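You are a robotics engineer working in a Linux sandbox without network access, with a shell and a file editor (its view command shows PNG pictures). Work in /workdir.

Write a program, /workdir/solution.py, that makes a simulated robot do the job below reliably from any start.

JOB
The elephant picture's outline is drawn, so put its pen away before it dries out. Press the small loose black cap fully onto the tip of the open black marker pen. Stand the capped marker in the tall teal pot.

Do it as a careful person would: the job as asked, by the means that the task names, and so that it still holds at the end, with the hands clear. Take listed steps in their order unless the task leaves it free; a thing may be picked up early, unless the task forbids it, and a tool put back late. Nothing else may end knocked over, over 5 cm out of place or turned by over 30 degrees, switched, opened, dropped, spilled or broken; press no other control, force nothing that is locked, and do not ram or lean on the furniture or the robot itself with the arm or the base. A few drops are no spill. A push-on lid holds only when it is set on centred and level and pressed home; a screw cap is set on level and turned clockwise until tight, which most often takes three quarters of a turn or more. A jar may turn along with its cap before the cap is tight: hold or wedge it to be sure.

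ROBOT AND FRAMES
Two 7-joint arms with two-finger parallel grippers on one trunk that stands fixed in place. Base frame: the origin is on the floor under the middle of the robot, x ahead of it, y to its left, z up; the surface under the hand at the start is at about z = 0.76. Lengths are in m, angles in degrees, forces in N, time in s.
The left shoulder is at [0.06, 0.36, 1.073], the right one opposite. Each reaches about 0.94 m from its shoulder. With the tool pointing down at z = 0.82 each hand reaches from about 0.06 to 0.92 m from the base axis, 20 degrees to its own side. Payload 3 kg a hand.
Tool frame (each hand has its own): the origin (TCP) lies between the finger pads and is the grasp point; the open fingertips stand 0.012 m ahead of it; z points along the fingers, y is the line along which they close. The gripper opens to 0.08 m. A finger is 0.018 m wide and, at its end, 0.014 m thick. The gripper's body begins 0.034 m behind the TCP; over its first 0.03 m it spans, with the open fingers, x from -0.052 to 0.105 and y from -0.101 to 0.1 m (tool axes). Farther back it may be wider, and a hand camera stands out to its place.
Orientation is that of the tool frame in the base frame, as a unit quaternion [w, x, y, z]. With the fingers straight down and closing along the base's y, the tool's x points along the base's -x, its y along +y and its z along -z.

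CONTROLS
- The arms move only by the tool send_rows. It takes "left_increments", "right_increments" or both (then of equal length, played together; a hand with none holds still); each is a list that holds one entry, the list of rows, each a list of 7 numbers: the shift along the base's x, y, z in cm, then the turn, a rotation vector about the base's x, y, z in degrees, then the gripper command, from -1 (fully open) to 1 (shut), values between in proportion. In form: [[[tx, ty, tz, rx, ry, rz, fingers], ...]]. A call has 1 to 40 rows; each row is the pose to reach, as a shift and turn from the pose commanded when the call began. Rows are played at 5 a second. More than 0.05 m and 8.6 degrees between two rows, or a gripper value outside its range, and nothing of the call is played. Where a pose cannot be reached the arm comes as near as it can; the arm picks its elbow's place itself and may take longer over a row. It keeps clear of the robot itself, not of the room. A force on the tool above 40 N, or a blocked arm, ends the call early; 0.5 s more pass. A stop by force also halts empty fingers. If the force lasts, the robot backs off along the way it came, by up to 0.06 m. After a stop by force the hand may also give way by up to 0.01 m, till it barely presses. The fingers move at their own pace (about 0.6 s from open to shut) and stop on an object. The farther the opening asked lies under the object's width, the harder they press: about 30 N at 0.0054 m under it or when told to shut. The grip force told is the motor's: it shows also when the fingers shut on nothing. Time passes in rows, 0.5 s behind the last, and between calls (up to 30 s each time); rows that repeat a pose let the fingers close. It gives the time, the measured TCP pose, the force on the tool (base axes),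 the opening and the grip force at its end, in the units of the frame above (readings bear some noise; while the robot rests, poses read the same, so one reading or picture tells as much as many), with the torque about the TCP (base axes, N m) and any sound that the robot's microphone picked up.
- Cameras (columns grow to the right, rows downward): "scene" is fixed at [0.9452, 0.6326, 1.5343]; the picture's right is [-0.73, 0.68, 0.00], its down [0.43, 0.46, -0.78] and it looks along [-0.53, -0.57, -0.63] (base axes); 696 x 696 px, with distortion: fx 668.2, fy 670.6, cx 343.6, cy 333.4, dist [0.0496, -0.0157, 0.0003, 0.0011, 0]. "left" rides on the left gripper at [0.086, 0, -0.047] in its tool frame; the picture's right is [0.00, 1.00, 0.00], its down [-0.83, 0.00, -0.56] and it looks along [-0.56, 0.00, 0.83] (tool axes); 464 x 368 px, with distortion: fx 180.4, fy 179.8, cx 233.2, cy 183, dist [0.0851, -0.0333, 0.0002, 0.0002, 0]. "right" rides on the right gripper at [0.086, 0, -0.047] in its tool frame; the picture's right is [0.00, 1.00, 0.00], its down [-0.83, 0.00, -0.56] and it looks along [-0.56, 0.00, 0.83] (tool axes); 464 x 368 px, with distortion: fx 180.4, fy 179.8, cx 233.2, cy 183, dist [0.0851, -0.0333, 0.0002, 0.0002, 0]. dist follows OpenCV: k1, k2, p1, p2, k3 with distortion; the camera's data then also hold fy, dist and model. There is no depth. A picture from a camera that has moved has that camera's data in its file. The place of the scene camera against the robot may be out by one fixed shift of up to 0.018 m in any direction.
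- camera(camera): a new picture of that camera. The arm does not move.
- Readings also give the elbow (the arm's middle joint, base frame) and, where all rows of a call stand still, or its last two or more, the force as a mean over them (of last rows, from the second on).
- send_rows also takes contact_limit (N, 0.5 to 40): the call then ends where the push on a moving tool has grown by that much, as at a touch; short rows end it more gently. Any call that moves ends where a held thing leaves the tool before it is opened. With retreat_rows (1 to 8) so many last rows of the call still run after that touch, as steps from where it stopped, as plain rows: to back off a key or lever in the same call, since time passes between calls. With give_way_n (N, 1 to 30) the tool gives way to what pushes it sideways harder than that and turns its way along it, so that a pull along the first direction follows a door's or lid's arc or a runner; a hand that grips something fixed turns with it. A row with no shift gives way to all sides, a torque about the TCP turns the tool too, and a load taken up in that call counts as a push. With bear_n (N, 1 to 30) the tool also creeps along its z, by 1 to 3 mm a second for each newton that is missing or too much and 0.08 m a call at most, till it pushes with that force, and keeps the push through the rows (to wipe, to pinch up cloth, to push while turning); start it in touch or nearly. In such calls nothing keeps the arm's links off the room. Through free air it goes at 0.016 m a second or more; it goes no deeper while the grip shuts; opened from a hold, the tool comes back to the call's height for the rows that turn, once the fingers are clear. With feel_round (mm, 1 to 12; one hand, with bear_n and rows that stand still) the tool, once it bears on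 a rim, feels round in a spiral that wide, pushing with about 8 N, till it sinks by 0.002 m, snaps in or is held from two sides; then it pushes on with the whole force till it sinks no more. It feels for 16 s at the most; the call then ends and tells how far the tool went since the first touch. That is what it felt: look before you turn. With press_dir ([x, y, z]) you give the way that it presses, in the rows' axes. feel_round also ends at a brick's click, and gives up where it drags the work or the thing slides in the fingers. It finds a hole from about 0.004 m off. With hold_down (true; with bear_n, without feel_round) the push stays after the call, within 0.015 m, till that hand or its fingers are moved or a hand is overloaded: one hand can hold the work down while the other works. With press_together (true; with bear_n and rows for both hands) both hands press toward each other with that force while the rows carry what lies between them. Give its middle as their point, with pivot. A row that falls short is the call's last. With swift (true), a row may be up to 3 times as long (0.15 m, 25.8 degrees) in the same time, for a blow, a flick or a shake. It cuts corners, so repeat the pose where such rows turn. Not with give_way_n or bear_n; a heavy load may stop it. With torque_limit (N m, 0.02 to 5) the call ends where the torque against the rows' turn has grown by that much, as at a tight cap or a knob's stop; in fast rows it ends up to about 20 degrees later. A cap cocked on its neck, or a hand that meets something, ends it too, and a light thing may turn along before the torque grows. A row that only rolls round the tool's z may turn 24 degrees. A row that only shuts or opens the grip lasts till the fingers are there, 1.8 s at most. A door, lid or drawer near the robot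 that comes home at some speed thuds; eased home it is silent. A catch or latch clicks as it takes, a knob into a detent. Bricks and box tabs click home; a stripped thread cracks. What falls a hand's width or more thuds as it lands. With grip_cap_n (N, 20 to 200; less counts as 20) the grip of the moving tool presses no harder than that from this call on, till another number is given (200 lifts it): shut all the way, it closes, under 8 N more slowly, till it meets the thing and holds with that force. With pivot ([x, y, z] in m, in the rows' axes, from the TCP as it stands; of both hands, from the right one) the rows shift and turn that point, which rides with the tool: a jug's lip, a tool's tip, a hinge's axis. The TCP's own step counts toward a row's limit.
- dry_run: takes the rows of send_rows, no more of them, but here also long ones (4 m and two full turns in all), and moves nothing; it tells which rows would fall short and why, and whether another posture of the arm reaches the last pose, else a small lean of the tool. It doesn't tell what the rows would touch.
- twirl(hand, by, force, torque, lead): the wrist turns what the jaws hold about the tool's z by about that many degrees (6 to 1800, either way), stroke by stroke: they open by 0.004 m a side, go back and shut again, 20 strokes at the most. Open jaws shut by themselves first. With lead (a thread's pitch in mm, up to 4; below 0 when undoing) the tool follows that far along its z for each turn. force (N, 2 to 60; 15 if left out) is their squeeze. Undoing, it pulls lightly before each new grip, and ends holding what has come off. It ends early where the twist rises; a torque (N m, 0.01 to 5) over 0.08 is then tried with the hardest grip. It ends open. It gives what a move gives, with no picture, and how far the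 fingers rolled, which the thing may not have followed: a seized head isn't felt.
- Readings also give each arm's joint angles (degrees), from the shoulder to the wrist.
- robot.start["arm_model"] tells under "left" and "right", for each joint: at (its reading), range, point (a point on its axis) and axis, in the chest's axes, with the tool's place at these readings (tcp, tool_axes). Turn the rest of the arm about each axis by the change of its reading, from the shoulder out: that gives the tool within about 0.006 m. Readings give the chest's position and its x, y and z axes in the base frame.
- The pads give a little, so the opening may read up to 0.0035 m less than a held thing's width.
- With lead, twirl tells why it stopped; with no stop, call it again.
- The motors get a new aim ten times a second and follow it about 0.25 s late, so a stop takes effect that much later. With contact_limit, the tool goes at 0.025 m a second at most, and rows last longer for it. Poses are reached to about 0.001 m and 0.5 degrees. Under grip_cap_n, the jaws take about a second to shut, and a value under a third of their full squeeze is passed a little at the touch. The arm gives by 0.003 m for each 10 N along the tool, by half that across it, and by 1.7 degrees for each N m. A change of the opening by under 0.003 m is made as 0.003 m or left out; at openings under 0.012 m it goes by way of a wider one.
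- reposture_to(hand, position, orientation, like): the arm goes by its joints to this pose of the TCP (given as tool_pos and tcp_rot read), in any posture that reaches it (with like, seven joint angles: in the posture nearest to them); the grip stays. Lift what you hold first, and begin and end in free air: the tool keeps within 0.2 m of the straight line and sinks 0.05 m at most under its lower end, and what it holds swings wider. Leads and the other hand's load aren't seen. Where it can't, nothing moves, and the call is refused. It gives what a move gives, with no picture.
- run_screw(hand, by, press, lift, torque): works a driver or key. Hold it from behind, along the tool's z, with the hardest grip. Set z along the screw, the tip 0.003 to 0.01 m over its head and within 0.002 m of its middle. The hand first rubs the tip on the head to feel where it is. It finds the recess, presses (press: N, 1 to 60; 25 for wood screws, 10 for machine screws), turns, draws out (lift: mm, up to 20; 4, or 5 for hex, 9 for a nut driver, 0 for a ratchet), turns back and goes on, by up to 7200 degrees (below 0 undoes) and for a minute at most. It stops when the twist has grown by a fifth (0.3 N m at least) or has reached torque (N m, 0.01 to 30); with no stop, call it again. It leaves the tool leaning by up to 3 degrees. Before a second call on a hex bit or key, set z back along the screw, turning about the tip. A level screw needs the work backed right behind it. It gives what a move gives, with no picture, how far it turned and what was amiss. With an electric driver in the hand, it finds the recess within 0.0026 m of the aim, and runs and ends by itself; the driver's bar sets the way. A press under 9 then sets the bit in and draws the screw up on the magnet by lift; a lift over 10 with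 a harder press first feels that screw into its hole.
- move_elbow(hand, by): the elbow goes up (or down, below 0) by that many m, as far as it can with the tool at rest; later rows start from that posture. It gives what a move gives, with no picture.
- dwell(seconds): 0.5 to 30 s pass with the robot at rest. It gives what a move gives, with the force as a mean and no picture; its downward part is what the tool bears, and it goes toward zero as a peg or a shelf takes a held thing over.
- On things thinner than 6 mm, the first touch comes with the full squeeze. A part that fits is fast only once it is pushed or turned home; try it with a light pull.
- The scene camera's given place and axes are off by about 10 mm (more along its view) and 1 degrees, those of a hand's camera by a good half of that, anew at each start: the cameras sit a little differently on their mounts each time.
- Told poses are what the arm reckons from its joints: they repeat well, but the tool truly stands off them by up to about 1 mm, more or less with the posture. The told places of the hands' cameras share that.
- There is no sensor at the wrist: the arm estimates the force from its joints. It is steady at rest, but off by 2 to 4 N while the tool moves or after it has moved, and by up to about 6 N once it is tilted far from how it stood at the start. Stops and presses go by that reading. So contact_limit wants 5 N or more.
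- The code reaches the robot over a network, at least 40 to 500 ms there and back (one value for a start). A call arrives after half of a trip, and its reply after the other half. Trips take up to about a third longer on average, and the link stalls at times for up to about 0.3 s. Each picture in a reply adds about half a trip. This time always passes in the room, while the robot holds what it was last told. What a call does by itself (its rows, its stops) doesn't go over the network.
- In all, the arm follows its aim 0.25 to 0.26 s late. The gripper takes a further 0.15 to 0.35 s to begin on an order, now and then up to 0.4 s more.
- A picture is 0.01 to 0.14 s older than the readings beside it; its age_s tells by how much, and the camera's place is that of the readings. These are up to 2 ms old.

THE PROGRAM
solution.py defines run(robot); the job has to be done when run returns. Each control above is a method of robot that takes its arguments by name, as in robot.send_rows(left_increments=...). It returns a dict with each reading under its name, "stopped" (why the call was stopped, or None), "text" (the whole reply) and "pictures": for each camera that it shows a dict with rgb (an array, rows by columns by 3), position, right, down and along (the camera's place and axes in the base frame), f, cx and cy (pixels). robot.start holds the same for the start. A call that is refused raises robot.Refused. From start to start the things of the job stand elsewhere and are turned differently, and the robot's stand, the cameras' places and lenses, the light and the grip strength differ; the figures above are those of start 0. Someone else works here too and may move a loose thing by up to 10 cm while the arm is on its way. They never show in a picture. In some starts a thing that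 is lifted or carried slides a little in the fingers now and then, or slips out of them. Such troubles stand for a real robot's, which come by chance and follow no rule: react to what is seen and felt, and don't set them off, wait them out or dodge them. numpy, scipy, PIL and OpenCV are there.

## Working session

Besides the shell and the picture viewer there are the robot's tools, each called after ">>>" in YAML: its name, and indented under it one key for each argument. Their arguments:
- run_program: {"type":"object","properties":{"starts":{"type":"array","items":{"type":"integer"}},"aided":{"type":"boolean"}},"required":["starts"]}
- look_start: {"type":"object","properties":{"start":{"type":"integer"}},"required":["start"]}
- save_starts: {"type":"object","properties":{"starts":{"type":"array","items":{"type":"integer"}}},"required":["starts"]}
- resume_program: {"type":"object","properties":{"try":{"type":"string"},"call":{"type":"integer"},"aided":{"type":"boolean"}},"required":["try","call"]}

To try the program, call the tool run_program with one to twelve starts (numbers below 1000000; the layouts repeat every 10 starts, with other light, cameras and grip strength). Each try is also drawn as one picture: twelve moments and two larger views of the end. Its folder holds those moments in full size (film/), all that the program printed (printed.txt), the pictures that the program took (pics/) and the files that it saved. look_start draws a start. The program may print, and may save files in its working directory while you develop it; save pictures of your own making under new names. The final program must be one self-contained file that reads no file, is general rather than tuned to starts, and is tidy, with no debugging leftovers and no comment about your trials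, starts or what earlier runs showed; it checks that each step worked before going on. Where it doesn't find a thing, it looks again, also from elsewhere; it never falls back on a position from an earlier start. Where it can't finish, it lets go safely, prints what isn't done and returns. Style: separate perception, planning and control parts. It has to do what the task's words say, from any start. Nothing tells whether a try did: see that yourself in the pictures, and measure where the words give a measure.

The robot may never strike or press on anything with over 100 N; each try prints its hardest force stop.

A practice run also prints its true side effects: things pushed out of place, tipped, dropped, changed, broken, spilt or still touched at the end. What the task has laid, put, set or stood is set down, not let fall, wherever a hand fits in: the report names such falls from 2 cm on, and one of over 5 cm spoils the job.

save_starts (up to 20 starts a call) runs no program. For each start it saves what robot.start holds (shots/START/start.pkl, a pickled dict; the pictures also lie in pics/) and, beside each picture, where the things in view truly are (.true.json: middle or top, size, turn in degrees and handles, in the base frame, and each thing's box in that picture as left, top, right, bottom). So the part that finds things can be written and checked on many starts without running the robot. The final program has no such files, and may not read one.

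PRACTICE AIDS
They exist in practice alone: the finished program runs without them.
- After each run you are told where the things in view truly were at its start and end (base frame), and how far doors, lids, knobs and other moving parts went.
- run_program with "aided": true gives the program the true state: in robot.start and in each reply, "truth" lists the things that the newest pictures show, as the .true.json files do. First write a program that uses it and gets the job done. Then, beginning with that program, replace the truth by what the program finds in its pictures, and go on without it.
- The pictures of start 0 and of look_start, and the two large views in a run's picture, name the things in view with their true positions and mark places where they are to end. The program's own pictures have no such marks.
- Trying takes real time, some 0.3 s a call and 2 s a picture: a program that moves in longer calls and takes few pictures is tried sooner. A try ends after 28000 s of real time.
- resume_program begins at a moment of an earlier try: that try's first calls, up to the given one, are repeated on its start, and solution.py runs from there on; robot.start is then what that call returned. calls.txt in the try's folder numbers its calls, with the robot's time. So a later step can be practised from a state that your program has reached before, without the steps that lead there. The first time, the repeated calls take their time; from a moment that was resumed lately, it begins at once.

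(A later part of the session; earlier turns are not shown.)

>>> run_program:
  starts: [912047,913100,913101,913102,913103,913104,913105,913106,913107,913108,913109]

```text
start 912047: the program ran to its end; ended at 320 s after 196 calls; force stops 0; side effects: black marker/cap was dropped, not set down; picture: runs/046_start912047/film.png
truly, at the start (base frame, m): marker pen middle [0.793, -0.08, 0.765], turned 75.0 degrees; brush pot middle [0.458, 0.314, 0.81], turned 173.0 degrees; marker cap middle [0.62, -0.039, 0.781], turned -90.0 degrees; flat paintbrush middle [0.718, -0.304, 0.767], turned 45.0 degrees; tape roll middle [0.68, -0.387, 0.763], turned 96.0 degrees; elephant picture middle [0.781, -0.221, 0.762], turned -107.0 degrees; blank board middle [0.73, 0.36, 0.762], turned -97.0 degrees; paint jar middle [0.807, -0.127, 0.779], turned -118.0 degrees; marker cap middle [0.692, 0.484, 0.766], turned 85.0 degrees; marker cap middle [0.682, 0.51, 0.766], turned 92.0 degrees; paint jar lid middle [0.822, -0.177, 0.77], turned -90.0 degrees; pencil middle [0.784, -0.392, 0.763], turned -14.0 degrees; blue marker pen middle [0.745, 0.48, 0.766], turned 85.0 degrees
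truly, at the end (base frame, m): marker pen middle [0.471, 0.302, 0.83], turned 149.0 degrees; brush pot middle [0.458, 0.314, 0.81], turned 173.0 degrees; marker cap middle [0.481, 0.29, 0.881], turned 9.0 degrees; tape roll middle [0.68, -0.387, 0.763], turned 96.0 degrees; eraser middle [0.67, -0.5, 0.766], turned -65.0 degrees; marker cap middle [0.692, 0.484, 0.766], turned 85.0 degrees; marker cap middle [0.682, 0.51, 0.766], turned 92.0 degrees; blank board middle [0.731, 0.36, 0.762], turned -97.0 degrees; flat paintbrush middle [0.719, -0.303, 0.767], turned 45.0 degrees; blue marker pen middle [0.745, 0.48, 0.766], turned 85.0 degrees; red marker pen middle [0.735, 0.512, 0.766], turned 92.0 degrees; pencil middle [0.784, -0.392, 0.763], turned -14.0 degrees; mixing cup middle [0.8, -0.445, 0.776], turned -90.0 degrees; elephant picture middle [0.782, -0.221, 0.762], turned -108.0 degrees; stick-on mirror middle [0.682, 0.118, 0.762], turned -90.0 degrees; dryer switch middle [0.826, -0.635, 0.81], slid to -0.0 (shut 0.0, open 0.016)
truly, parts that move: dryer switch slides from 0 (shut) to 16 (open) mm: -0 at the start, -0 to -0 on the way, -0 at the end
Trying again: the capped marker slipped out of the fingers.
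Trying again: the capped marker slipped out of the fingers.
Done: the capped marker stands in the teal pot.

start 913100: the program ran to its end; ended at 289 s after 171 calls; force stops 0; side effects: black marker/cap was dropped, not set down; picture: runs/046_start913100/film.png
truly, at the start (base frame, m): marker pen middle [0.743, -0.079, 0.765], turned 75.0 degrees; brush pot middle [0.413, 0.37, 0.81], turned -8.0 degrees; marker cap middle [0.57, -0.039, 0.781], turned -90.0 degrees; paint jar middle [0.758, -0.127, 0.779], turned -118.0 degrees; elephant picture middle [0.731, -0.221, 0.762], turned -107.0 degrees; paint jar lid middle [0.772, -0.177, 0.77], turned -90.0 degrees; flat paintbrush middle [0.668, -0.303, 0.767], turned 45.0 degrees; blank board middle [0.68, 0.36, 0.762], turned -97.0 degrees; stick-on mirror middle [0.632, 0.119, 0.762], turned -90.0 degrees; marker cap middle [0.642, 0.484, 0.766], turned 85.0 degrees; stick-on mirror middle [0.659, 0.124, 0.762], turned -90.0 degrees; paint jar lid middle [0.879, -0.186, 0.795], turned -104.0 degrees; stick-on mirror middle [0.641, 0.076, 0.762], turned -90.0 degrees; marker cap middle [0.632, 0.51, 0.766], turned 92.0 degrees; stick-on mirror middle [0.668, 0.081, 0.762], turned -90.0 degrees; backing card middle [0.65, 0.1, 0.76], turned -78.0 degrees
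truly, at the end (base frame, m): marker pen middle [0.427, 0.358, 0.83], turned 127.0 degrees; brush pot middle [0.413, 0.37, 0.81], turned -8.0 degrees; marker cap middle [0.44, 0.349, 0.88], turned -153.0 degrees; tape roll middle [0.63, -0.387, 0.763], turned 96.0 degrees; eraser middle [0.62, -0.5, 0.766], turned -65.0 degrees; marker cap middle [0.642, 0.484, 0.766], turned 85.0 degrees; marker cap middle [0.632, 0.51, 0.766], turned 92.0 degrees; blank board middle [0.68, 0.36, 0.762], turned -97.0 degrees; flat paintbrush middle [0.668, -0.303, 0.767], turned 45.0 degrees; blue marker pen middle [0.695, 0.48, 0.766], turned 85.0 degrees; red marker pen middle [0.685, 0.512, 0.766], turned 92.0 degrees; pencil middle [0.734, -0.392, 0.763], turned -14.0 degrees; mixing cup middle [0.75, -0.445, 0.776], turned -90.0 degrees; elephant picture middle [0.731, -0.221, 0.762], turned -107.0 degrees; dryer switch middle [0.776, -0.635, 0.81], slid to -0.0 (shut 0.0, open 0.016); rinsing glass middle [0.85, -0.455, 0.803], turned -90.0 degrees
truly, parts that move: painting turntable turns from 0 (shut) to 360 (open) degrees: 0 at the start, 0 to 0 on the way, 0 at the end; dryer switch slides from 0 (shut) to 16 (open) mm: -0 at the start, -0 to -0 on the way, -0 at the end
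Trying again: the cap slipped out of the fingers.
Trying again: the cap slipped out of the fingers.
Trying again: the pen slipped out of the fingers.
Done: the capped marker stands in the teal pot.

start 913101: the program ran to its end; ended at 259 s after 146 calls; force stops 0; side effects: none; picture: runs/046_start913101/film.png
truly, at the start (base frame, m): marker pen middle [0.743, -0.13, 0.765], turned 75.0 degrees; brush pot middle [0.516, 0.341, 0.81], turned 19.0 degrees; marker cap middle [0.57, -0.089, 0.781], turned -90.0 degrees; paint jar middle [0.757, -0.177, 0.779], turned -118.0 degrees; flat paintbrush middle [0.668, -0.354, 0.767], turned 45.0 degrees; elephant picture middle [0.731, -0.271, 0.762], turned -107.0 degrees; paint jar lid middle [0.772, -0.227, 0.77], turned -90.0 degrees; blank board middle [0.68, 0.31, 0.762], turned -97.0 degrees; tape roll middle [0.63, -0.437, 0.763], turned 96.0 degrees; stick-on mirror middle [0.632, 0.068, 0.762], turned -90.0 degrees; stick-on mirror middle [0.659, 0.074, 0.762], turned -90.0 degrees; paint jar lid middle [0.879, -0.236, 0.795], turned -104.0 degrees; marker cap middle [0.642, 0.434, 0.766], turned 85.0 degrees
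truly, at the end (base frame, m): marker pen middle [0.516, 0.339, 0.832], turned 122.0 degrees; brush pot middle [0.516, 0.341, 0.81], turned 19.0 degrees; marker cap middle [0.516, 0.34, 0.884], turned -20.0 degrees; tape roll middle [0.63, -0.437, 0.763], turned 96.0 degrees; marker cap middle [0.632, 0.46, 0.766], turned 92.0 degrees; marker cap middle [0.642, 0.434, 0.766], turned 85.0 degrees; eraser middle [0.62, -0.55, 0.766], turned -65.0 degrees; flat paintbrush middle [0.668, -0.354, 0.767], turned 45.0 degrees; red marker pen middle [0.685, 0.462, 0.766], turned 92.0 degrees; blue marker pen middle [0.695, 0.43, 0.766], turned 85.0 degrees; blank board middle [0.68, 0.31, 0.762], turned -97.0 degrees; pencil middle [0.734, -0.442, 0.763], turned -14.0 degrees; mixing cup middle [0.75, -0.495, 0.776], turned -90.0 degrees; elephant picture middle [0.731, -0.271, 0.762], turned -107.0 degrees; paint jar lid middle [0.772, -0.227, 0.77], turned -90.0 degrees; rinsing glass middle [0.85, -0.505, 0.803], turned -90.0 degrees
truly, parts that move: dryer switch slides from 0 (shut) to 16 (open) mm: -0 at the start, -0 to -0 on the way, -0 at the end; painting turntable turns from 0 (shut) to 360 (open) degrees: 0 at the start, 0 to 0 on the way, 0 at the end
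Trying again: the capped marker slipped out of the fingers.
Not done: the marker is not in the pot, because the capped marker is nowhere to be seen.

start 913102: the program ran to its end; ended at 282 s after 164 calls; force stops 0; side effects: none; picture: runs/046_start913102/film.png
truly, at the start (base frame, m): marker pen middle [0.793, -0.08, 0.765], turned 75.0 degrees; brush pot middle [0.527, 0.212, 0.81], turned -18.0 degrees; stick-on mirror middle [0.682, 0.118, 0.762], turned -90.0 degrees; stick-on mirror middle [0.709, 0.124, 0.762], turned -90.0 degrees; blank board middle [0.73, 0.36, 0.762], turned -97.0 degrees; backing card middle [0.7, 0.1, 0.76], turned -78.0 degrees; stick-on mirror middle [0.691, 0.075, 0.762], turned -90.0 degrees; marker cap middle [0.62, -0.039, 0.781], turned -90.0 degrees; stick-on mirror middle [0.718, 0.081, 0.762], turned -90.0 degrees; marker cap middle [0.692, 0.484, 0.766], turned 85.0 degrees; flat paintbrush middle [0.718, -0.304, 0.767], turned 45.0 degrees
truly, at the end (base frame, m): marker pen middle [0.537, 0.198, 0.83], turned 4.0 degrees; brush pot middle [0.527, 0.212, 0.81], turned -18.0 degrees; marker cap middle [0.546, 0.184, 0.88], turned 124.0 degrees; tape roll middle [0.68, -0.387, 0.763], turned 96.0 degrees; eraser middle [0.67, -0.5, 0.766], turned -65.0 degrees; blank board middle [0.73, 0.36, 0.762], turned -97.0 degrees; flat paintbrush middle [0.718, -0.304, 0.767], turned 45.0 degrees; blue marker pen middle [0.745, 0.48, 0.766], turned 85.0 degrees; red marker pen middle [0.735, 0.512, 0.766], turned 92.0 degrees; pencil middle [0.784, -0.392, 0.763], turned -14.0 degrees; mixing cup middle [0.8, -0.445, 0.776], turned -90.0 degrees; elephant picture middle [0.781, -0.221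, 0.762], turned -107.0 degrees; stick-on mirror middle [0.682, 0.118, 0.762], turned -90.0 degrees; dryer switch middle [0.826, -0.635, 0.81], slid to -0.0 (shut 0.0, open 0.016); stick-on mirror middle [0.709, 0.124, 0.762], turned -90.0 degrees; colouring pencil middle [0.721, -0.723, 0.763], turned -2.0 degrees
truly, parts that move: dryer switch slides from 0 (shut) to 16 (open) mm: -0 at the start, -0 to -0 on the way, -0 at the end
Trying again: the cap slipped out of the fingers.
Trying again: the capped marker slipped out of the fingers.
Done: the capped marker stands in the teal pot.

start 913103: the program ran to its end; ended at 138 s after 97 calls; force stops 0; side effects: none; picture: runs/046_start913103/film.png
truly, at the start (base frame, m): marker pen middle [0.743, -0.13, 0.765], turned 75.0 degrees; brush pot middle [0.514, 0.216, 0.81], turned -124.0 degrees; marker cap middle [0.57, -0.089, 0.781], turned -90.0 degrees; paint jar middle [0.757, -0.177, 0.779], turned -118.0 degrees; elephant picture middle [0.731, -0.271, 0.762], turned -107.0 degrees; paint jar lid middle [0.772, -0.227, 0.77], turned -90.0 degrees; flat paintbrush middle [0.668, -0.354, 0.767], turned 45.0 degrees; blank board middle [0.68, 0.31, 0.762], turned -97.0 degrees; stick-on mirror middle [0.641, 0.025, 0.762], turned -90.0 degrees; paint jar lid middle [0.879, -0.236, 0.795], turned -104.0 degrees; stick-on mirror middle [0.668, 0.031, 0.762], turned -90.0 degrees; marker cap middle [0.642, 0.434, 0.766], turned 85.0 degrees; paint jar lid middle [0.897, -0.174, 0.795], turned -91.0 degrees; paint jar lid middle [0.888, -0.112, 0.795], turned -78.0 degrees; tape roll middle [0.63, -0.437, 0.763], turned 96.0 degrees; backing card middle [0.65, 0.05, 0.76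], turned -78.0 degrees
truly, at the end (base frame, m): marker pen middle [0.524, 0.201, 0.83], turned 107.0 degrees; brush pot middle [0.514, 0.216, 0.81], turned -124.0 degrees; marker cap middle [0.532, 0.188, 0.881], turned -34.0 degrees; tape roll middle [0.63, -0.437, 0.763], turned 96.0 degrees; marker cap middle [0.632, 0.46, 0.766], turned 92.0 degrees; marker cap middle [0.642, 0.434, 0.766], turned 85.0 degrees; flat paintbrush middle [0.668, -0.354, 0.767], turned 45.0 degrees; eraser middle [0.62, -0.55, 0.766], turned -65.0 degrees; red marker pen middle [0.685, 0.462, 0.766], turned 92.0 degrees; blue marker pen middle [0.695, 0.43, 0.766], turned 85.0 degrees; blank board middle [0.68, 0.31, 0.762], turned -97.0 degrees; pencil middle [0.734, -0.442, 0.763], turned -14.0 degrees; mixing cup middle [0.75, -0.495, 0.776], turned -90.0 degrees; elephant picture middle [0.731, -0.271, 0.762], turned -107.0 degrees; paint jar lid middle [0.772, -0.227, 0.77], turned -90.0 degrees; rinsing glass middle [0.85, -0.505, 0.803], turned -90.0 degrees
Done: the capped marker stands in the teal pot.

start 913104: the program ran to its end; ended at 189 s after 114 calls; force stops 0; side effects: none; picture: runs/046_start913104/film.png
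truly, at the start (base frame, m): marker pen middle [0.693, -0.179, 0.765], turned 75.0 degrees; brush pot middle [0.318, 0.023, 0.81], turned 59.0 degrees; marker cap middle [0.52, -0.139, 0.781], turned -90.0 degrees; flat paintbrush middle [0.618, -0.403, 0.767], turned 45.0 degrees; stick-on mirror middle [0.582, 0.019, 0.762], turned -90.0 degrees
truly, at the end (base frame, m): marker pen middle [0.317, 0.005, 0.83], turned 73.0 degrees; brush pot middle [0.318, 0.023, 0.81], turned 59.0 degrees; marker cap middle [0.582, 0.41, 0.766], turned 92.0 degrees; marker cap middle [0.592, 0.384, 0.766], turned 85.0 degrees; tape roll middle [0.58, -0.487, 0.763], turned 96.0 degrees; flat paintbrush middle [0.618, -0.403, 0.767], turned 45.0 degrees; red marker pen middle [0.635, 0.412, 0.766], turned 92.0 degrees; blue marker pen middle [0.645, 0.38, 0.766], turned 85.0 degrees; pencil middle [0.684, -0.492, 0.763], turned -14.0 degrees; eraser middle [0.57, -0.6, 0.766], turned -65.0 degrees; elephant picture middle [0.681, -0.321, 0.762], turned -107.0 degrees; blank board middle [0.63, 0.26, 0.762], turned -97.0 degrees; mixing cup middle [0.7, -0.545, 0.776], turned -90.0 degrees; paint jar lid middle [0.722, -0.277, 0.77], turned -90.0 degrees; paint jar middle [0.708, -0.227, 0.779], turned -118.0 degrees; rinsing glass middle [0.8, -0.555, 0.803], turned -90.0 degrees
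Trying again: the pen slipped out of the fingers.
Done: the capped marker stands in the teal pot.

start 913105: the program ran to its end; ended at 339 s after 180 calls; force stops 0; side effects: none; picture: runs/046_start913105/film.png
truly, at the start (base frame, m): marker pen middle [0.743, -0.08, 0.765], turned 75.0 degrees; brush pot middle [0.495, 0.188, 0.81], turned 116.0 degrees; flat paintbrush middle [0.668, -0.304, 0.767], turned 45.0 degrees; tape roll middle [0.63, -0.387, 0.763], turned 96.0 degrees; marker cap middle [0.57, -0.039, 0.781], turned -90.0 degrees; stick-on mirror middle [0.632, 0.118, 0.762], turned -90.0 degrees; elephant picture middle [0.731, -0.221, 0.762], turned -107.0 degrees; blank board middle [0.68, 0.36, 0.762], turned -97.0 degrees; stick-on mirror middle [0.659, 0.124, 0.762], turned -90.0 degrees; backing card middle [0.65, 0.1, 0.76], turned -78.0 degrees; stick-on mirror middle [0.641, 0.075, 0.762], turned -90.0 degrees; pencil middle [0.734, -0.392, 0.763], turned -14.0 degrees; paint jar middle [0.757, -0.127, 0.779], turned -118.0 degrees; paint jar lid middle [0.772, -0.177, 0.77], turned -90.0 degrees; eraser middle [0.62, -0.5, 0.766], turned -65.0 degrees; stick-on mirror middle [0.668, 0.081, 0.762], turned -90.0 degrees
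truly, at the end (base frame, m): marker pen middle [0.504, 0.172, 0.83], turned 56.0 degrees; brush pot middle [0.495, 0.188, 0.81], turned 116.0 degrees; tape roll middle [0.63, -0.387, 0.763], turned 96.0 degrees; eraser middle [0.62, -0.5, 0.766], turned -65.0 degrees; marker cap middle [0.642, 0.484, 0.766], turned 85.0 degrees; marker cap middle [0.632, 0.51, 0.766], turned 92.0 degrees; marker cap middle [0.511, 0.159, 0.88], turned -82.0 degrees; blank board middle [0.68, 0.36, 0.762], turned -97.0 degrees; flat paintbrush middle [0.668, -0.304, 0.767], turned 45.0 degrees; blue marker pen middle [0.695, 0.48, 0.766], turned 85.0 degrees; red marker pen middle [0.685, 0.512, 0.766], turned 92.0 degrees; pencil middle [0.734, -0.392, 0.763], turned -14.0 degrees; mixing cup middle [0.75, -0.445, 0.776], turned -90.0 degrees; elephant picture middle [0.731, -0.221, 0.762], turned -107.0 degrees; dryer switch middle [0.776, -0.635, 0.81], slid to -0.0 (shut 0.0, open 0.016); rinsing glass middle [0.85, -0.455, 0.803], turned -90.0 degrees
truly, parts that move: dryer switch slides from 0 (shut) to 16 (open) mm: -0 at the start, -0 to -0 on the way, -0 at the end
Trying again: the capped marker slipped out of the fingers.
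Trying again: the capped marker slipped out of the fingers.
Trying again: the capped marker slipped out of the fingers.
Done: the capped marker stands in the teal pot.

start 913106: the program ran to its end; ended at 223 s after 126 calls; force stops 0; side effects: none; picture: runs/046_start913106/film.png
truly, at the start (base frame, m): marker pen middle [0.693, -0.13, 0.765], turned 75.0 degrees; brush pot middle [0.423, 0.087, 0.81], turned 177.0 degrees; stick-on mirror middle [0.609, 0.074, 0.762], turned -90.0 degrees; stick-on mirror middle [0.582, 0.068, 0.762], turned -90.0 degrees; backing card middle [0.6, 0.05, 0.76], turned -78.0 degrees; marker cap middle [0.52, -0.089, 0.781], turned -90.0 degrees; blank board middle [0.63, 0.31, 0.762], turned -97.0 degrees; stick-on mirror middle [0.618, 0.031, 0.762], turned -90.0 degrees; stick-on mirror middle [0.591, 0.025, 0.762], turned -90.0 degrees; flat paintbrush middle [0.618, -0.354, 0.767], turned 45.0 degrees
truly, at the end (base frame, m): marker pen middle [0.428, 0.069, 0.83], turned 89.0 degrees; brush pot middle [0.423, 0.087, 0.81], turned 177.0 degrees; marker cap middle [0.592, 0.434, 0.766], turned 85.0 degrees; marker cap middle [0.582, 0.46, 0.766], turned 92.0 degrees; tape roll middle [0.58, -0.437, 0.763], turned 96.0 degrees; flat paintbrush middle [0.618, -0.354, 0.767], turned 45.0 degrees; red marker pen middle [0.635, 0.462, 0.766], turned 92.0 degrees; blue marker pen middle [0.645, 0.43, 0.766], turned 85.0 degrees; eraser middle [0.57, -0.55, 0.766], turned -65.0 degrees; blank board middle [0.63, 0.31, 0.762], turned -97.0 degrees; pencil middle [0.684, -0.442, 0.763], turned -14.0 degrees; mixing cup middle [0.7, -0.495, 0.776], turned -90.0 degrees; elephant picture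 middle [0.681, -0.271, 0.762], turned -107.0 degrees; rinsing glass middle [0.8, -0.505, 0.803], turned -90.0 degrees; paint jar lid middle [0.722, -0.227, 0.77], turned -90.0 degrees; paint jar middle [0.707, -0.177, 0.779], turned -118.0 degrees
Trying again: the cap slipped out of the fingers.
Trying again: the right hand did not get where it should (out of reach).
Done: the capped marker stands in the teal pot.

start 913107: the program ran to its end; ended at 187 s after 117 calls; force stops 0; side effects: none; picture: runs/046_start913107/film.png
truly, at the start (base frame, m): marker pen middle [0.793, -0.08, 0.765], turned 75.0 degrees; brush pot middle [0.458, 0.314, 0.81], turned 173.0 degrees; marker cap middle [0.62, -0.039, 0.781], turned -90.0 degrees; blank board middle [0.73, 0.36, 0.762], turned -97.0 degrees
truly, at the end (base frame, m): marker pen middle [0.47, 0.301, 0.83], turned 115.0 degrees; brush pot middle [0.458, 0.314, 0.81], turned 173.0 degrees; marker cap middle [0.481, 0.29, 0.88], turned -21.0 degrees; eraser middle [0.67, -0.5, 0.766], turned -65.0 degrees; tape roll middle [0.68, -0.387, 0.763], turned 96.0 degrees; marker cap middle [0.692, 0.484, 0.766], turned 85.0 degrees; marker cap middle [0.682, 0.51, 0.766], turned 92.0 degrees; blank board middle [0.73, 0.36, 0.762], turned -97.0 degrees; flat paintbrush middle [0.718, -0.304, 0.767], turned 45.0 degrees; blue marker pen middle [0.745, 0.48, 0.766], turned 85.0 degrees; red marker pen middle [0.735, 0.512, 0.766], turned 92.0 degrees; pencil middle [0.784, -0.392, 0.763], turned -14.0 degrees; mixing cup middle [0.8, -0.445, 0.776], turned -90.0 degrees; elephant picture middle [0.781, -0.221, 0.762], turned -107.0 degrees; dryer switch middle [0.826, -0.635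, 0.81], slid to -0.0 (shut 0.0, open 0.016); stick-on mirror middle [0.682, 0.118, 0.762], turned -90.0 degrees
truly, parts that move: dryer switch slides from 0 (shut) to 16 (open) mm: -0 at the start, -0 to -0 on the way, -0 at the end
Trying again: the pen slipped out of the fingers.
Done: the capped marker stands in the teal pot.

start 913108: the program ran to its end; ended at 513 s after 307 calls; force stops 0; side effects: black marker/cap was dropped, not set down; picture: runs/046_start913108/film.png
truly, at the start (base frame, m): marker pen middle [0.693, -0.18, 0.765], turned 75.0 degrees; brush pot middle [0.406, 0.256, 0.81], turned 4.0 degrees; marker cap middle [0.52, -0.139, 0.781], turned -90.0 degrees; flat paintbrush middle [0.618, -0.404, 0.767], turned 45.0 degrees; elephant picture middle [0.681, -0.321, 0.762], turned -107.0 degrees; blank board middle [0.63, 0.26, 0.762], turned -97.0 degrees; paint jar middle [0.707, -0.227, 0.779], turned -118.0 degrees; paint jar lid middle [0.722, -0.277, 0.77], turned -90.0 degrees; marker cap middle [0.592, 0.384, 0.766], turned 85.0 degrees; blue marker pen middle [0.645, 0.38, 0.766], turned 85.0 degrees; tape roll middle [0.58, -0.487, 0.763], turned 96.0 degrees; marker cap middle [0.582, 0.41, 0.766], turned 92.0 degrees; red marker pen middle [0.635, 0.412, 0.766], turned 92.0 degrees; pencil middle [0.684, -0.492, 0.763], turned -14.0 degrees; paint jar lid middle [0.829, -0.286, 0.795], turned -104.0 degrees; stick-on mirror middle [0.609, 0.024, 0.762], turned -90.0 degrees
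truly, at the end (base frame, m): marker pen middle [0.418, 0.242, 0.83], turned 110.0 degrees; brush pot middle [0.406, 0.256, 0.81], turned 4.0 degrees; marker cap middle [0.427, 0.229, 0.88], turned 121.0 degrees; marker cap middle [0.582, 0.41, 0.766], turned 92.0 degrees; marker cap middle [0.592, 0.384, 0.766], turned 85.0 degrees; tape roll middle [0.58, -0.487, 0.763], turned 96.0 degrees; flat paintbrush middle [0.619, -0.404, 0.767], turned 45.0 degrees; red marker pen middle [0.635, 0.412, 0.766], turned 92.0 degrees; blue marker pen middle [0.645, 0.38, 0.766], turned 85.0 degrees; pencil middle [0.684, -0.492, 0.763], turned -14.0 degrees; eraser middle [0.57, -0.6, 0.766], turned -65.0 degrees; elephant picture middle [0.681, -0.321, 0.762], turned -107.0 degrees; blank board middle [0.63, 0.26, 0.762], turned -97.0 degrees; mixing cup middle [0.7, -0.545, 0.776], turned -90.0 degrees; paint jar lid middle [0.722, -0.277, 0.77], turned -90.0 degrees; paint jar middle [0.707, -0.227, 0.779], turned -118.0 degrees
Trying again: the cap slipped out of the fingers.
Trying again: the cap slipped out of the fingers.
Trying again: the cap slipped out of the fingers.
Trying again: the cap slipped out of the fingers.
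Trying again: the cap slipped out of the fingers.
Done: the capped marker stands in the teal pot.

start 913109: the program ran to its end; ended at 250 s after 143 calls; force stops 0; side effects: none; picture: runs/046_start913109/film.png
truly, at the start (base frame, m): marker pen middle [0.793, -0.18, 0.765], turned 75.0 degrees; brush pot middle [0.497, 0.032, 0.81], turned -135.0 degrees; marker cap middle [0.62, -0.139, 0.781], turned -90.0 degrees; stick-on mirror middle [0.682, 0.018, 0.762], turned -90.0 degrees; stick-on mirror middle [0.709, 0.024, 0.762], turned -90.0 degrees; backing card middle [0.7, 0.0, 0.76], turned -78.0 degrees; blank board middle [0.73, 0.26, 0.762], turned -97.0 degrees; stick-on mirror middle [0.691, -0.025, 0.762], turned -90.0 degrees; stick-on mirror middle [0.718, -0.019, 0.762], turned -90.0 degrees; flat paintbrush middle [0.718, -0.404, 0.767], turned 45.0 degrees; tape roll middle [0.68, -0.487, 0.763], turned 96.0 degrees
truly, at the end (base frame, m): marker pen middle [0.503, 0.013, 0.83], turned -178.0 degrees; brush pot middle [0.497, 0.032, 0.81], turned -135.0 degrees; marker cap middle [0.682, 0.41, 0.766], turned 92.0 degrees; tape roll middle [0.68, -0.487, 0.763], turned 96.0 degrees; marker cap middle [0.692, 0.384, 0.766], turned 85.0 degrees; flat paintbrush middle [0.718, -0.404, 0.767], turned 45.0 degrees; red marker pen middle [0.735, 0.412, 0.766], turned 92.0 degrees; eraser middle [0.67, -0.6, 0.766], turned -65.0 degrees; blue marker pen middle [0.745, 0.38, 0.766], turned 85.0 degrees; pencil middle [0.784, -0.492, 0.763], turned -14.0 degrees; blank board middle [0.73, 0.26, 0.762], turned -97.0 degrees; elephant picture middle [0.781, -0.321, 0.762], turned -107.0 degrees; mixing cup middle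 [0.8, -0.545, 0.776], turned -90.0 degrees; paint jar lid middle [0.822, -0.277, 0.77], turned -90.0 degrees; paint jar middle [0.807, -0.227, 0.779], turned -118.0 degrees; marker cap middle [0.504, -0.001, 0.881], turned 35.0 degrees
Trying again: the marker clung to a finger.
Done: the capped marker stands in the teal pot.
```

```bash
cd /workdir && ls && wc -l src/*.py && cat mk.sh && ls runs | tail -5
```

```text
__pycache__
dev
mk.sh
pics
runs
shots
solution.py
src
src_036
start0
tl.py
  167 src/a_head.py
  161 src/b_view.py
  464 src/c_rod.py
  341 src/d_plan.py
  129 src/e_ctrl.py
  562 src/f_job.py
   53 src/z_collect.py
   73 src/z_dev.py
   71 src/z_fault.py
   22 src/z_mouth.py
   36 src/z_resume.py
 2079 total
#!/bin/sh
# ./mk.sh [extra files]: join the parts into solution.py
cd /workdir; cat src/[a-y]_*.py "$@" > solution.py; python3 -m py_compile solution.py && wc -l solution.py
046_start913105
046_start913106
046_start913107
046_start913108
046_start913109
```

```bash
cd /workdir && cat src/a_head.py src/b_view.py
```

```text
"""Press the loose cap onto the open black marker and stand the marker in the teal pot.

The right hand holds the pen across its fingers, the left hand holds the cap along
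them; the two are joined in the air and the left hand stands the marker in the pot.

Parts: geometry, perception, planning, control, the job.  Units: m, degrees, N.
"""
from copy import copy
from dataclasses import dataclass
from functools import partial
from itertools import product

import cv2
import numpy as np
from scipy.ndimage import map_coordinates
from scipy.optimize import least_squares
from scipy.spatial.transform import Rotation

MM = 0.001
TABLE = 0.76
WHOLE_TABLE = (np.array([0.6, 0.0]), 0.65)      # middle and half width of where things may be
UP = np.array([0.0, 0.0, 1.0])
TOOL_X, TOOL_Y, TOOL_Z = np.eye(3)
HANDS = ("left", "right")
PEN_HAND, CAP_HAND = "right", "left"


# ======================================================================== geometry

def unit(v):
    v = np.asarray(v, float)
    return v / np.maximum(np.linalg.norm(v, axis=-1, keepdims=True), 1e-12)


def length(v):
    return float(np.linalg.norm(v))


def turn(rotvec):
    return Rotation.from_rotvec(np.array(rotvec, float), degrees=True).as_matrix()


def rotvec_of(matrix):
    return Rotation.from_matrix(matrix).as_rotvec(degrees=True)


def angle_between(a, b):
    return float(np.degrees(np.arccos(np.clip(unit(a) @ unit(b), -1, 1))))


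def swing(a, b):
    """The shortest turn, as a rotation vector, that takes direction a to b."""
    return unit(np.cross(a, b)) * angle_between(a, b)


def heading(azimuth, elevation=0.0):
    az, el = np.radians(azimuth), np.radians(elevation)
    return np.stack([np.cos(az) * np.cos(el), np.sin(az) * np.cos(el), np.sin(el) + 0 * az], axis=-1)


def azimuth_of(v):
    return float(np.degrees(np.arctan2(v[1], v[0])))


def frame(z, x):
    """Axes with the given z, and x as near as can be to the given one."""
    z = unit(z)
    x = unit(x - z * (z @ x))
    return np.column_stack([x, np.cross(z, x), z])


def at_height(point, z):
    return np.array([point[0], point[1], z])


def distance_to_pot(points, pot):
    """Least level distance of any of the points from the pot's middle."""
    return 1.0 if pot is None else np.linalg.norm((points - pot)[..., :2], axis=-1).min()


@dataclass
class Pose:
    p: np.ndarray
    R: np.ndarray

    def __mul__(self, other):
        return Pose(self.apply(other.p), self.R @ other.R)

    def apply(self, points):
        return points @ self.R.T + self.p

    def inverse(self):
        return Pose(-self.p @ self.R, self.R.T)

    def shifted(self, by):
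        return Pose(self.p + by, self.R)

    def at_height(self, z):
        return Pose(at_height(self.p, z), self.R)


@dataclass(frozen=True)
class Shape:
    """The dark body of a round thing: radii at stations along its axis."""
    name: str
    stations: tuple
    radii: tuple
    plain: tuple    # the stretch that bears no label
    clip: tuple     # the stretch along which a clip may widen one side
    front: float    # station of the tip, of the mouth or of the cap's top

    def radius(self, station):
        return np.interp(station, self.stations, self.radii)


def shape_in_mm(name, profile, plain, front, clip=(0, 0)):
    parts = [*np.array(profile).T, plain, clip]
    return Shape(name, *(tuple(np.array(part) * MM) for part in parts), front * MM)


BARREL = [(-65.5, 3.6), (-64.5, 4.1), (-60, 4.1), (-59, 4.75), (31.5, 4.75)]
PEN = shape_in_mm("pen", BARREL + [(32.5, 4.1), (46.5, 4.1), (55.5, 2.6), (56.5, 2.0)],
                  (34, 50), 65.5)
CAP = shape_in_mm("cap", [(-21, 4.3), (-19.5, 5.3), (21, 5.3)], (-16, 16), 21, clip=(-18, 18))
MARKER = shape_in_mm("capped marker", BARREL + [(32.5, 5.3), (72.5, 5.3), (74, 4.3)],
                     (36, 68), 74, clip=(35, 71))
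POT = shape_in_mm("pot", [(-100, 38), (0, 38)], (0, 0), 0)
CLIP_HEIGHT = 2.8 * MM
POT_RADIUS, POT_RIM = 37 * MM, TABLE + 0.1


@dataclass(eq=False)
class Rod:
    """A shape in its place; the axis points to its front."""
    shape: Shape
    centre: np.ndarray
    axis: np.ndarray
    clip: np.ndarray = None     # the line across the axis on which a clip lies, if known

    def point(self, station):
        return self.centre + np.multiply.outer(station, self.axis)

    def moved(self, pose):
        return Rod(self.shape, pose.apply(self.centre), pose.R @ self.axis)

    def reversed(self):
        """End for end, with the dark body in the same place."""
        return Rod(self.shape, 2 * self.middle - self.centre, -self.axis, self.clip)

    @property
    def ends(self):
        return self.point(np.array([self.shape.stations[0], self.shape.front]))

    @property
    def middle(self):
        """Of the dark body."""
        return self.point((self.shape.stations[0] + self.shape.stations[-1]) / 2)

    @property
    def front(self):
        return self.point(self.shape.front)

    @property
    def upright(self):
        return abs(self.axis[2]) > 0.7


# ====================================================================== perception

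def told_pose(picture):
    axes = np.column_stack([picture["right"], picture["down"], picture["along"]])
    return Pose(np.array(picture["position"], float), Rotation.from_matrix(axes).as_matrix())


def sample(layer, pixels):
    return map_coordinates(layer, [pixels[..., 1], pixels[..., 0]], order=1, mode="nearest")


class View:
    """A picture and the pose of its camera; from a hand, also the tool's pose and opening."""

    def __init__(self, picture, camera, tool=None, opening=None):
        self.camera, self.tool, self.opening = camera, tool, opening
        self.focal = np.array([picture["f"], picture.get("fy", picture["f"])])
        self.middle = np.array([picture["cx"], picture["cy"]])
        self.distortion = picture.get("dist", [0.0] * 5)
        rgb = cv2.GaussianBlur(picture["rgb"].astype(np.float32), (0, 0), 0.6)
        log_rgb = np.log(rgb + 10)
        red, green, blue = np.moveaxis(log_rgb, 2, 0)
        self.grey, self.warmth = rgb.mean(axis=2), np.maximum(rgb[..., 0] - rgb[..., 2], 0)
        self.paint = np.maximum(blue - np.minimum(red, green), red - green - 0.45)
        self.teal = (green + blue) / 2 - red
        self.contrast = cv2.morphologyEx(log_rgb, cv2.MORPH_GRADIENT, np.ones((5, 5))).max(axis=2)
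        self.weigh_warmth(1.2)

    def weigh_warmth(self, weight):
        """Let warm colour count as light, so that black stands out on wood as it does on paper."""
        self.light = self.grey + weight * self.warmth
        self.log_light = np.log(self.light + 10)

    def tuned_to(self, shape):
        """The view for a shape on the table: wood has to be lighter even than a barrel's label."""
        view = copy(self)
        if shape is not CAP:
            view.weigh_warmth(3.5)
        return view

    def lens(self, local):
        """Pixels of points that are given in the camera's axes."""
        k1, k2, p1, p2 = self.distortion[:4]
        depth = np.maximum(local[..., 2], 1e-4)
        u, v = local[..., 0] / depth, local[..., 1] / depth
        r2 = np.minimum(u * u + v * v, 3.0)
        gain = 1 + k1 * r2 + k2 * r2 * r2
        bent = np.stack([u * gain + 2 * p1 * u * v + p2 * (r2 + 2 * u * u),
                         v * gain + 2 * p2 * u * v + p1 * (r2 + 2 * v * v)], axis=-1)
        return bent * self.focal + self.middle

    def project(self, points):
        return self.lens((points - self.camera.p) @ self.camera.R)

    def read(self, layer, points):
        return sample(layer, self.project(points))

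    def pixel_size(self, points):
        return np.maximum((points - self.camera.p) @ self.camera.R[:, 2], 0.02) / self.focal[0]

    def shows(self, points, margin=2):
        """Which points lie in the picture and are clear of the camera's own fingers."""
        pixels = self.project(points)
        size = np.array(self.light.shape[::-1])
        seen = ((pixels >= margin) & (pixels <= size - 1 - margin)).all(axis=-1)
        if self.tool is None:
            return seen
        into_tool = self.tool.inverse()
        eye = into_tool.apply(self.camera.p)
        rays = into_tool.apply(points) - eye
        crossing = eye + rays * ((9 * MM - eye[0]) / np.minimum(rays[..., :1], -1e-6))
        over_tips = crossing[..., 2] > 14 * MM
        far_side = crossing[..., 1] + 0.25 * (crossing[..., 1] - eye[1])
        in_gap = np.maximum(abs(crossing[..., 1]), abs(far_side)) < self.opening / 2 - 8 * MM
        return seen & (over_tips | in_gap)

    def edges(self, pixels, normals, reach):
        """The strongest step from dark to light along each normal, and its contrast."""
        steps = np.arange(-reach - 1, reach + 1.01, 0.25)
        profile = sample(self.light, pixels[:, None] + normals[:, None] * steps[:, None])
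        rise, steps = profile[:, 8:] - profile[:, :-8], steps[4:-4]
        best, height = steps[rise.argmax(axis=1)], rise.max(axis=1)
        weight = np.maximum(rise - 0.6 * height[:, None], 0) * (abs(steps - best[:, None]) < 1.6)
        offset = weight @ steps / np.maximum(weight.sum(axis=1), 1e-9)
        return pixels + normals * offset[:, None], height * (abs(best) < reach)


def image_normals(pixels, ahead, outside):
    """Unit normals of outlines that run from pixels to ahead, pointing toward outside."""
    tangent = unit(ahead - pixels)
    outward = outside - pixels
    return unit(outward - tangent * (outward * tangent).sum(axis=-1, keepdims=True))


class HandCamera:
    """Finds where a hand's camera truly sits from the dark finger pads in its pictures."""

    # Outline of a pad in the tool's axes; y is counted from the pad's gripping face.
    PAD = np.array([[9, 2, 10.7], [9, 9.25, 10.7], [9, 9.22, -3.54],
                    [-5.8, 7.2, -5.54], [-5.8, 2, -5.54]]) * MM

    def __init__(self, picture, tool):
        self.told_mount = tool.inverse() * told_pose(picture)
        self.mount = self.told_mount

    def view(self, picture, opening):
        tool = told_pose(picture) * self.told_mount.inverse()
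        return View(picture, tool * self.mount, tool, opening)

    def _pad_outline(self, view):
        corners = self.PAD + [0, view.opening / 2, 0]
        sides = np.repeat(np.diff(corners, axis=0), 5, axis=0)
        share = np.tile(np.linspace(0.2, 0.8, 5), len(corners) - 1)[:, None]
        points = np.repeat(corners[:-1], 5, axis=0) + sides * share
        mirror = np.array([1, -1, 1])
        points, sides = np.r_[points, points * mirror], np.r_[sides, -sides * mirror]
        into_camera = self.mount.inverse()
        pixels = view.lens(into_camera.apply(points))
        tangent = unit(view.lens(into_camera.apply(points + 0.01 * sides)) - pixels)
        return points, pixels, np.column_stack([tangent[:, 1], -tangent[:, 0]])

    def _mount(self, change):
        return Pose(self.told_mount.p + change[:3] * MM, turn(change[3:]) @ self.told_mount.R)

    def calibrate(self, views):
        """Fit the mount to views of the empty hand; returns the share of the outline found."""
        self.mount = self.told_mount
        shifts = np.array(list(product(np.arange(-24, 25, 2.0), repeat=3)))
        contrast = 0
        for view in views:
            points, _, normals = self._pad_outline(view)
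            pixels = view.lens((points - self.mount.p - shifts[:, None] * MM) @ self.mount.R)
            step = (sample(view.log_light, pixels + 3 * normals)
                    - sample(view.log_light, pixels - 3 * normals))
            contrast = contrast + np.clip(step, -0.5, 0.5).mean(axis=1)
        change = np.r_[shifts[np.argmax(contrast)], 0, 0, 0]
        for reach in (4, 3, 2):
            self.mount, found = self._mount(change), []
            for view in views:
                points, pixels, normals = self._pad_outline(view)
                edges, height = view.edges(pixels, normals, reach)
                found.append((view, points[height > 12], edges[height > 12], normals[height > 12]))

            def misfit(x):
                into_camera = self._mount(x).inverse()
                return np.concatenate([((view.lens(into_camera.apply(points)) - edges) * normals)
                                       .sum(axis=1) for view, points, edges, normals in found])

            change = least_squares(lambda x: np.r_[soften(misfit(x), 0.4), x[3:] / 0.15],
                                   change).x
        self.mount = self._mount(change)
        for view in views:
            view.camera = view.tool * self.mount
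        return np.sum(abs(misfit(change)) < 0.7) / (40 * len(views))


def soften(errors, scale):
    """Residuals whose squares make a Cauchy loss."""
    return np.sign(errors) * scale * np.sqrt(np.log1p((errors / scale) ** 2))
```

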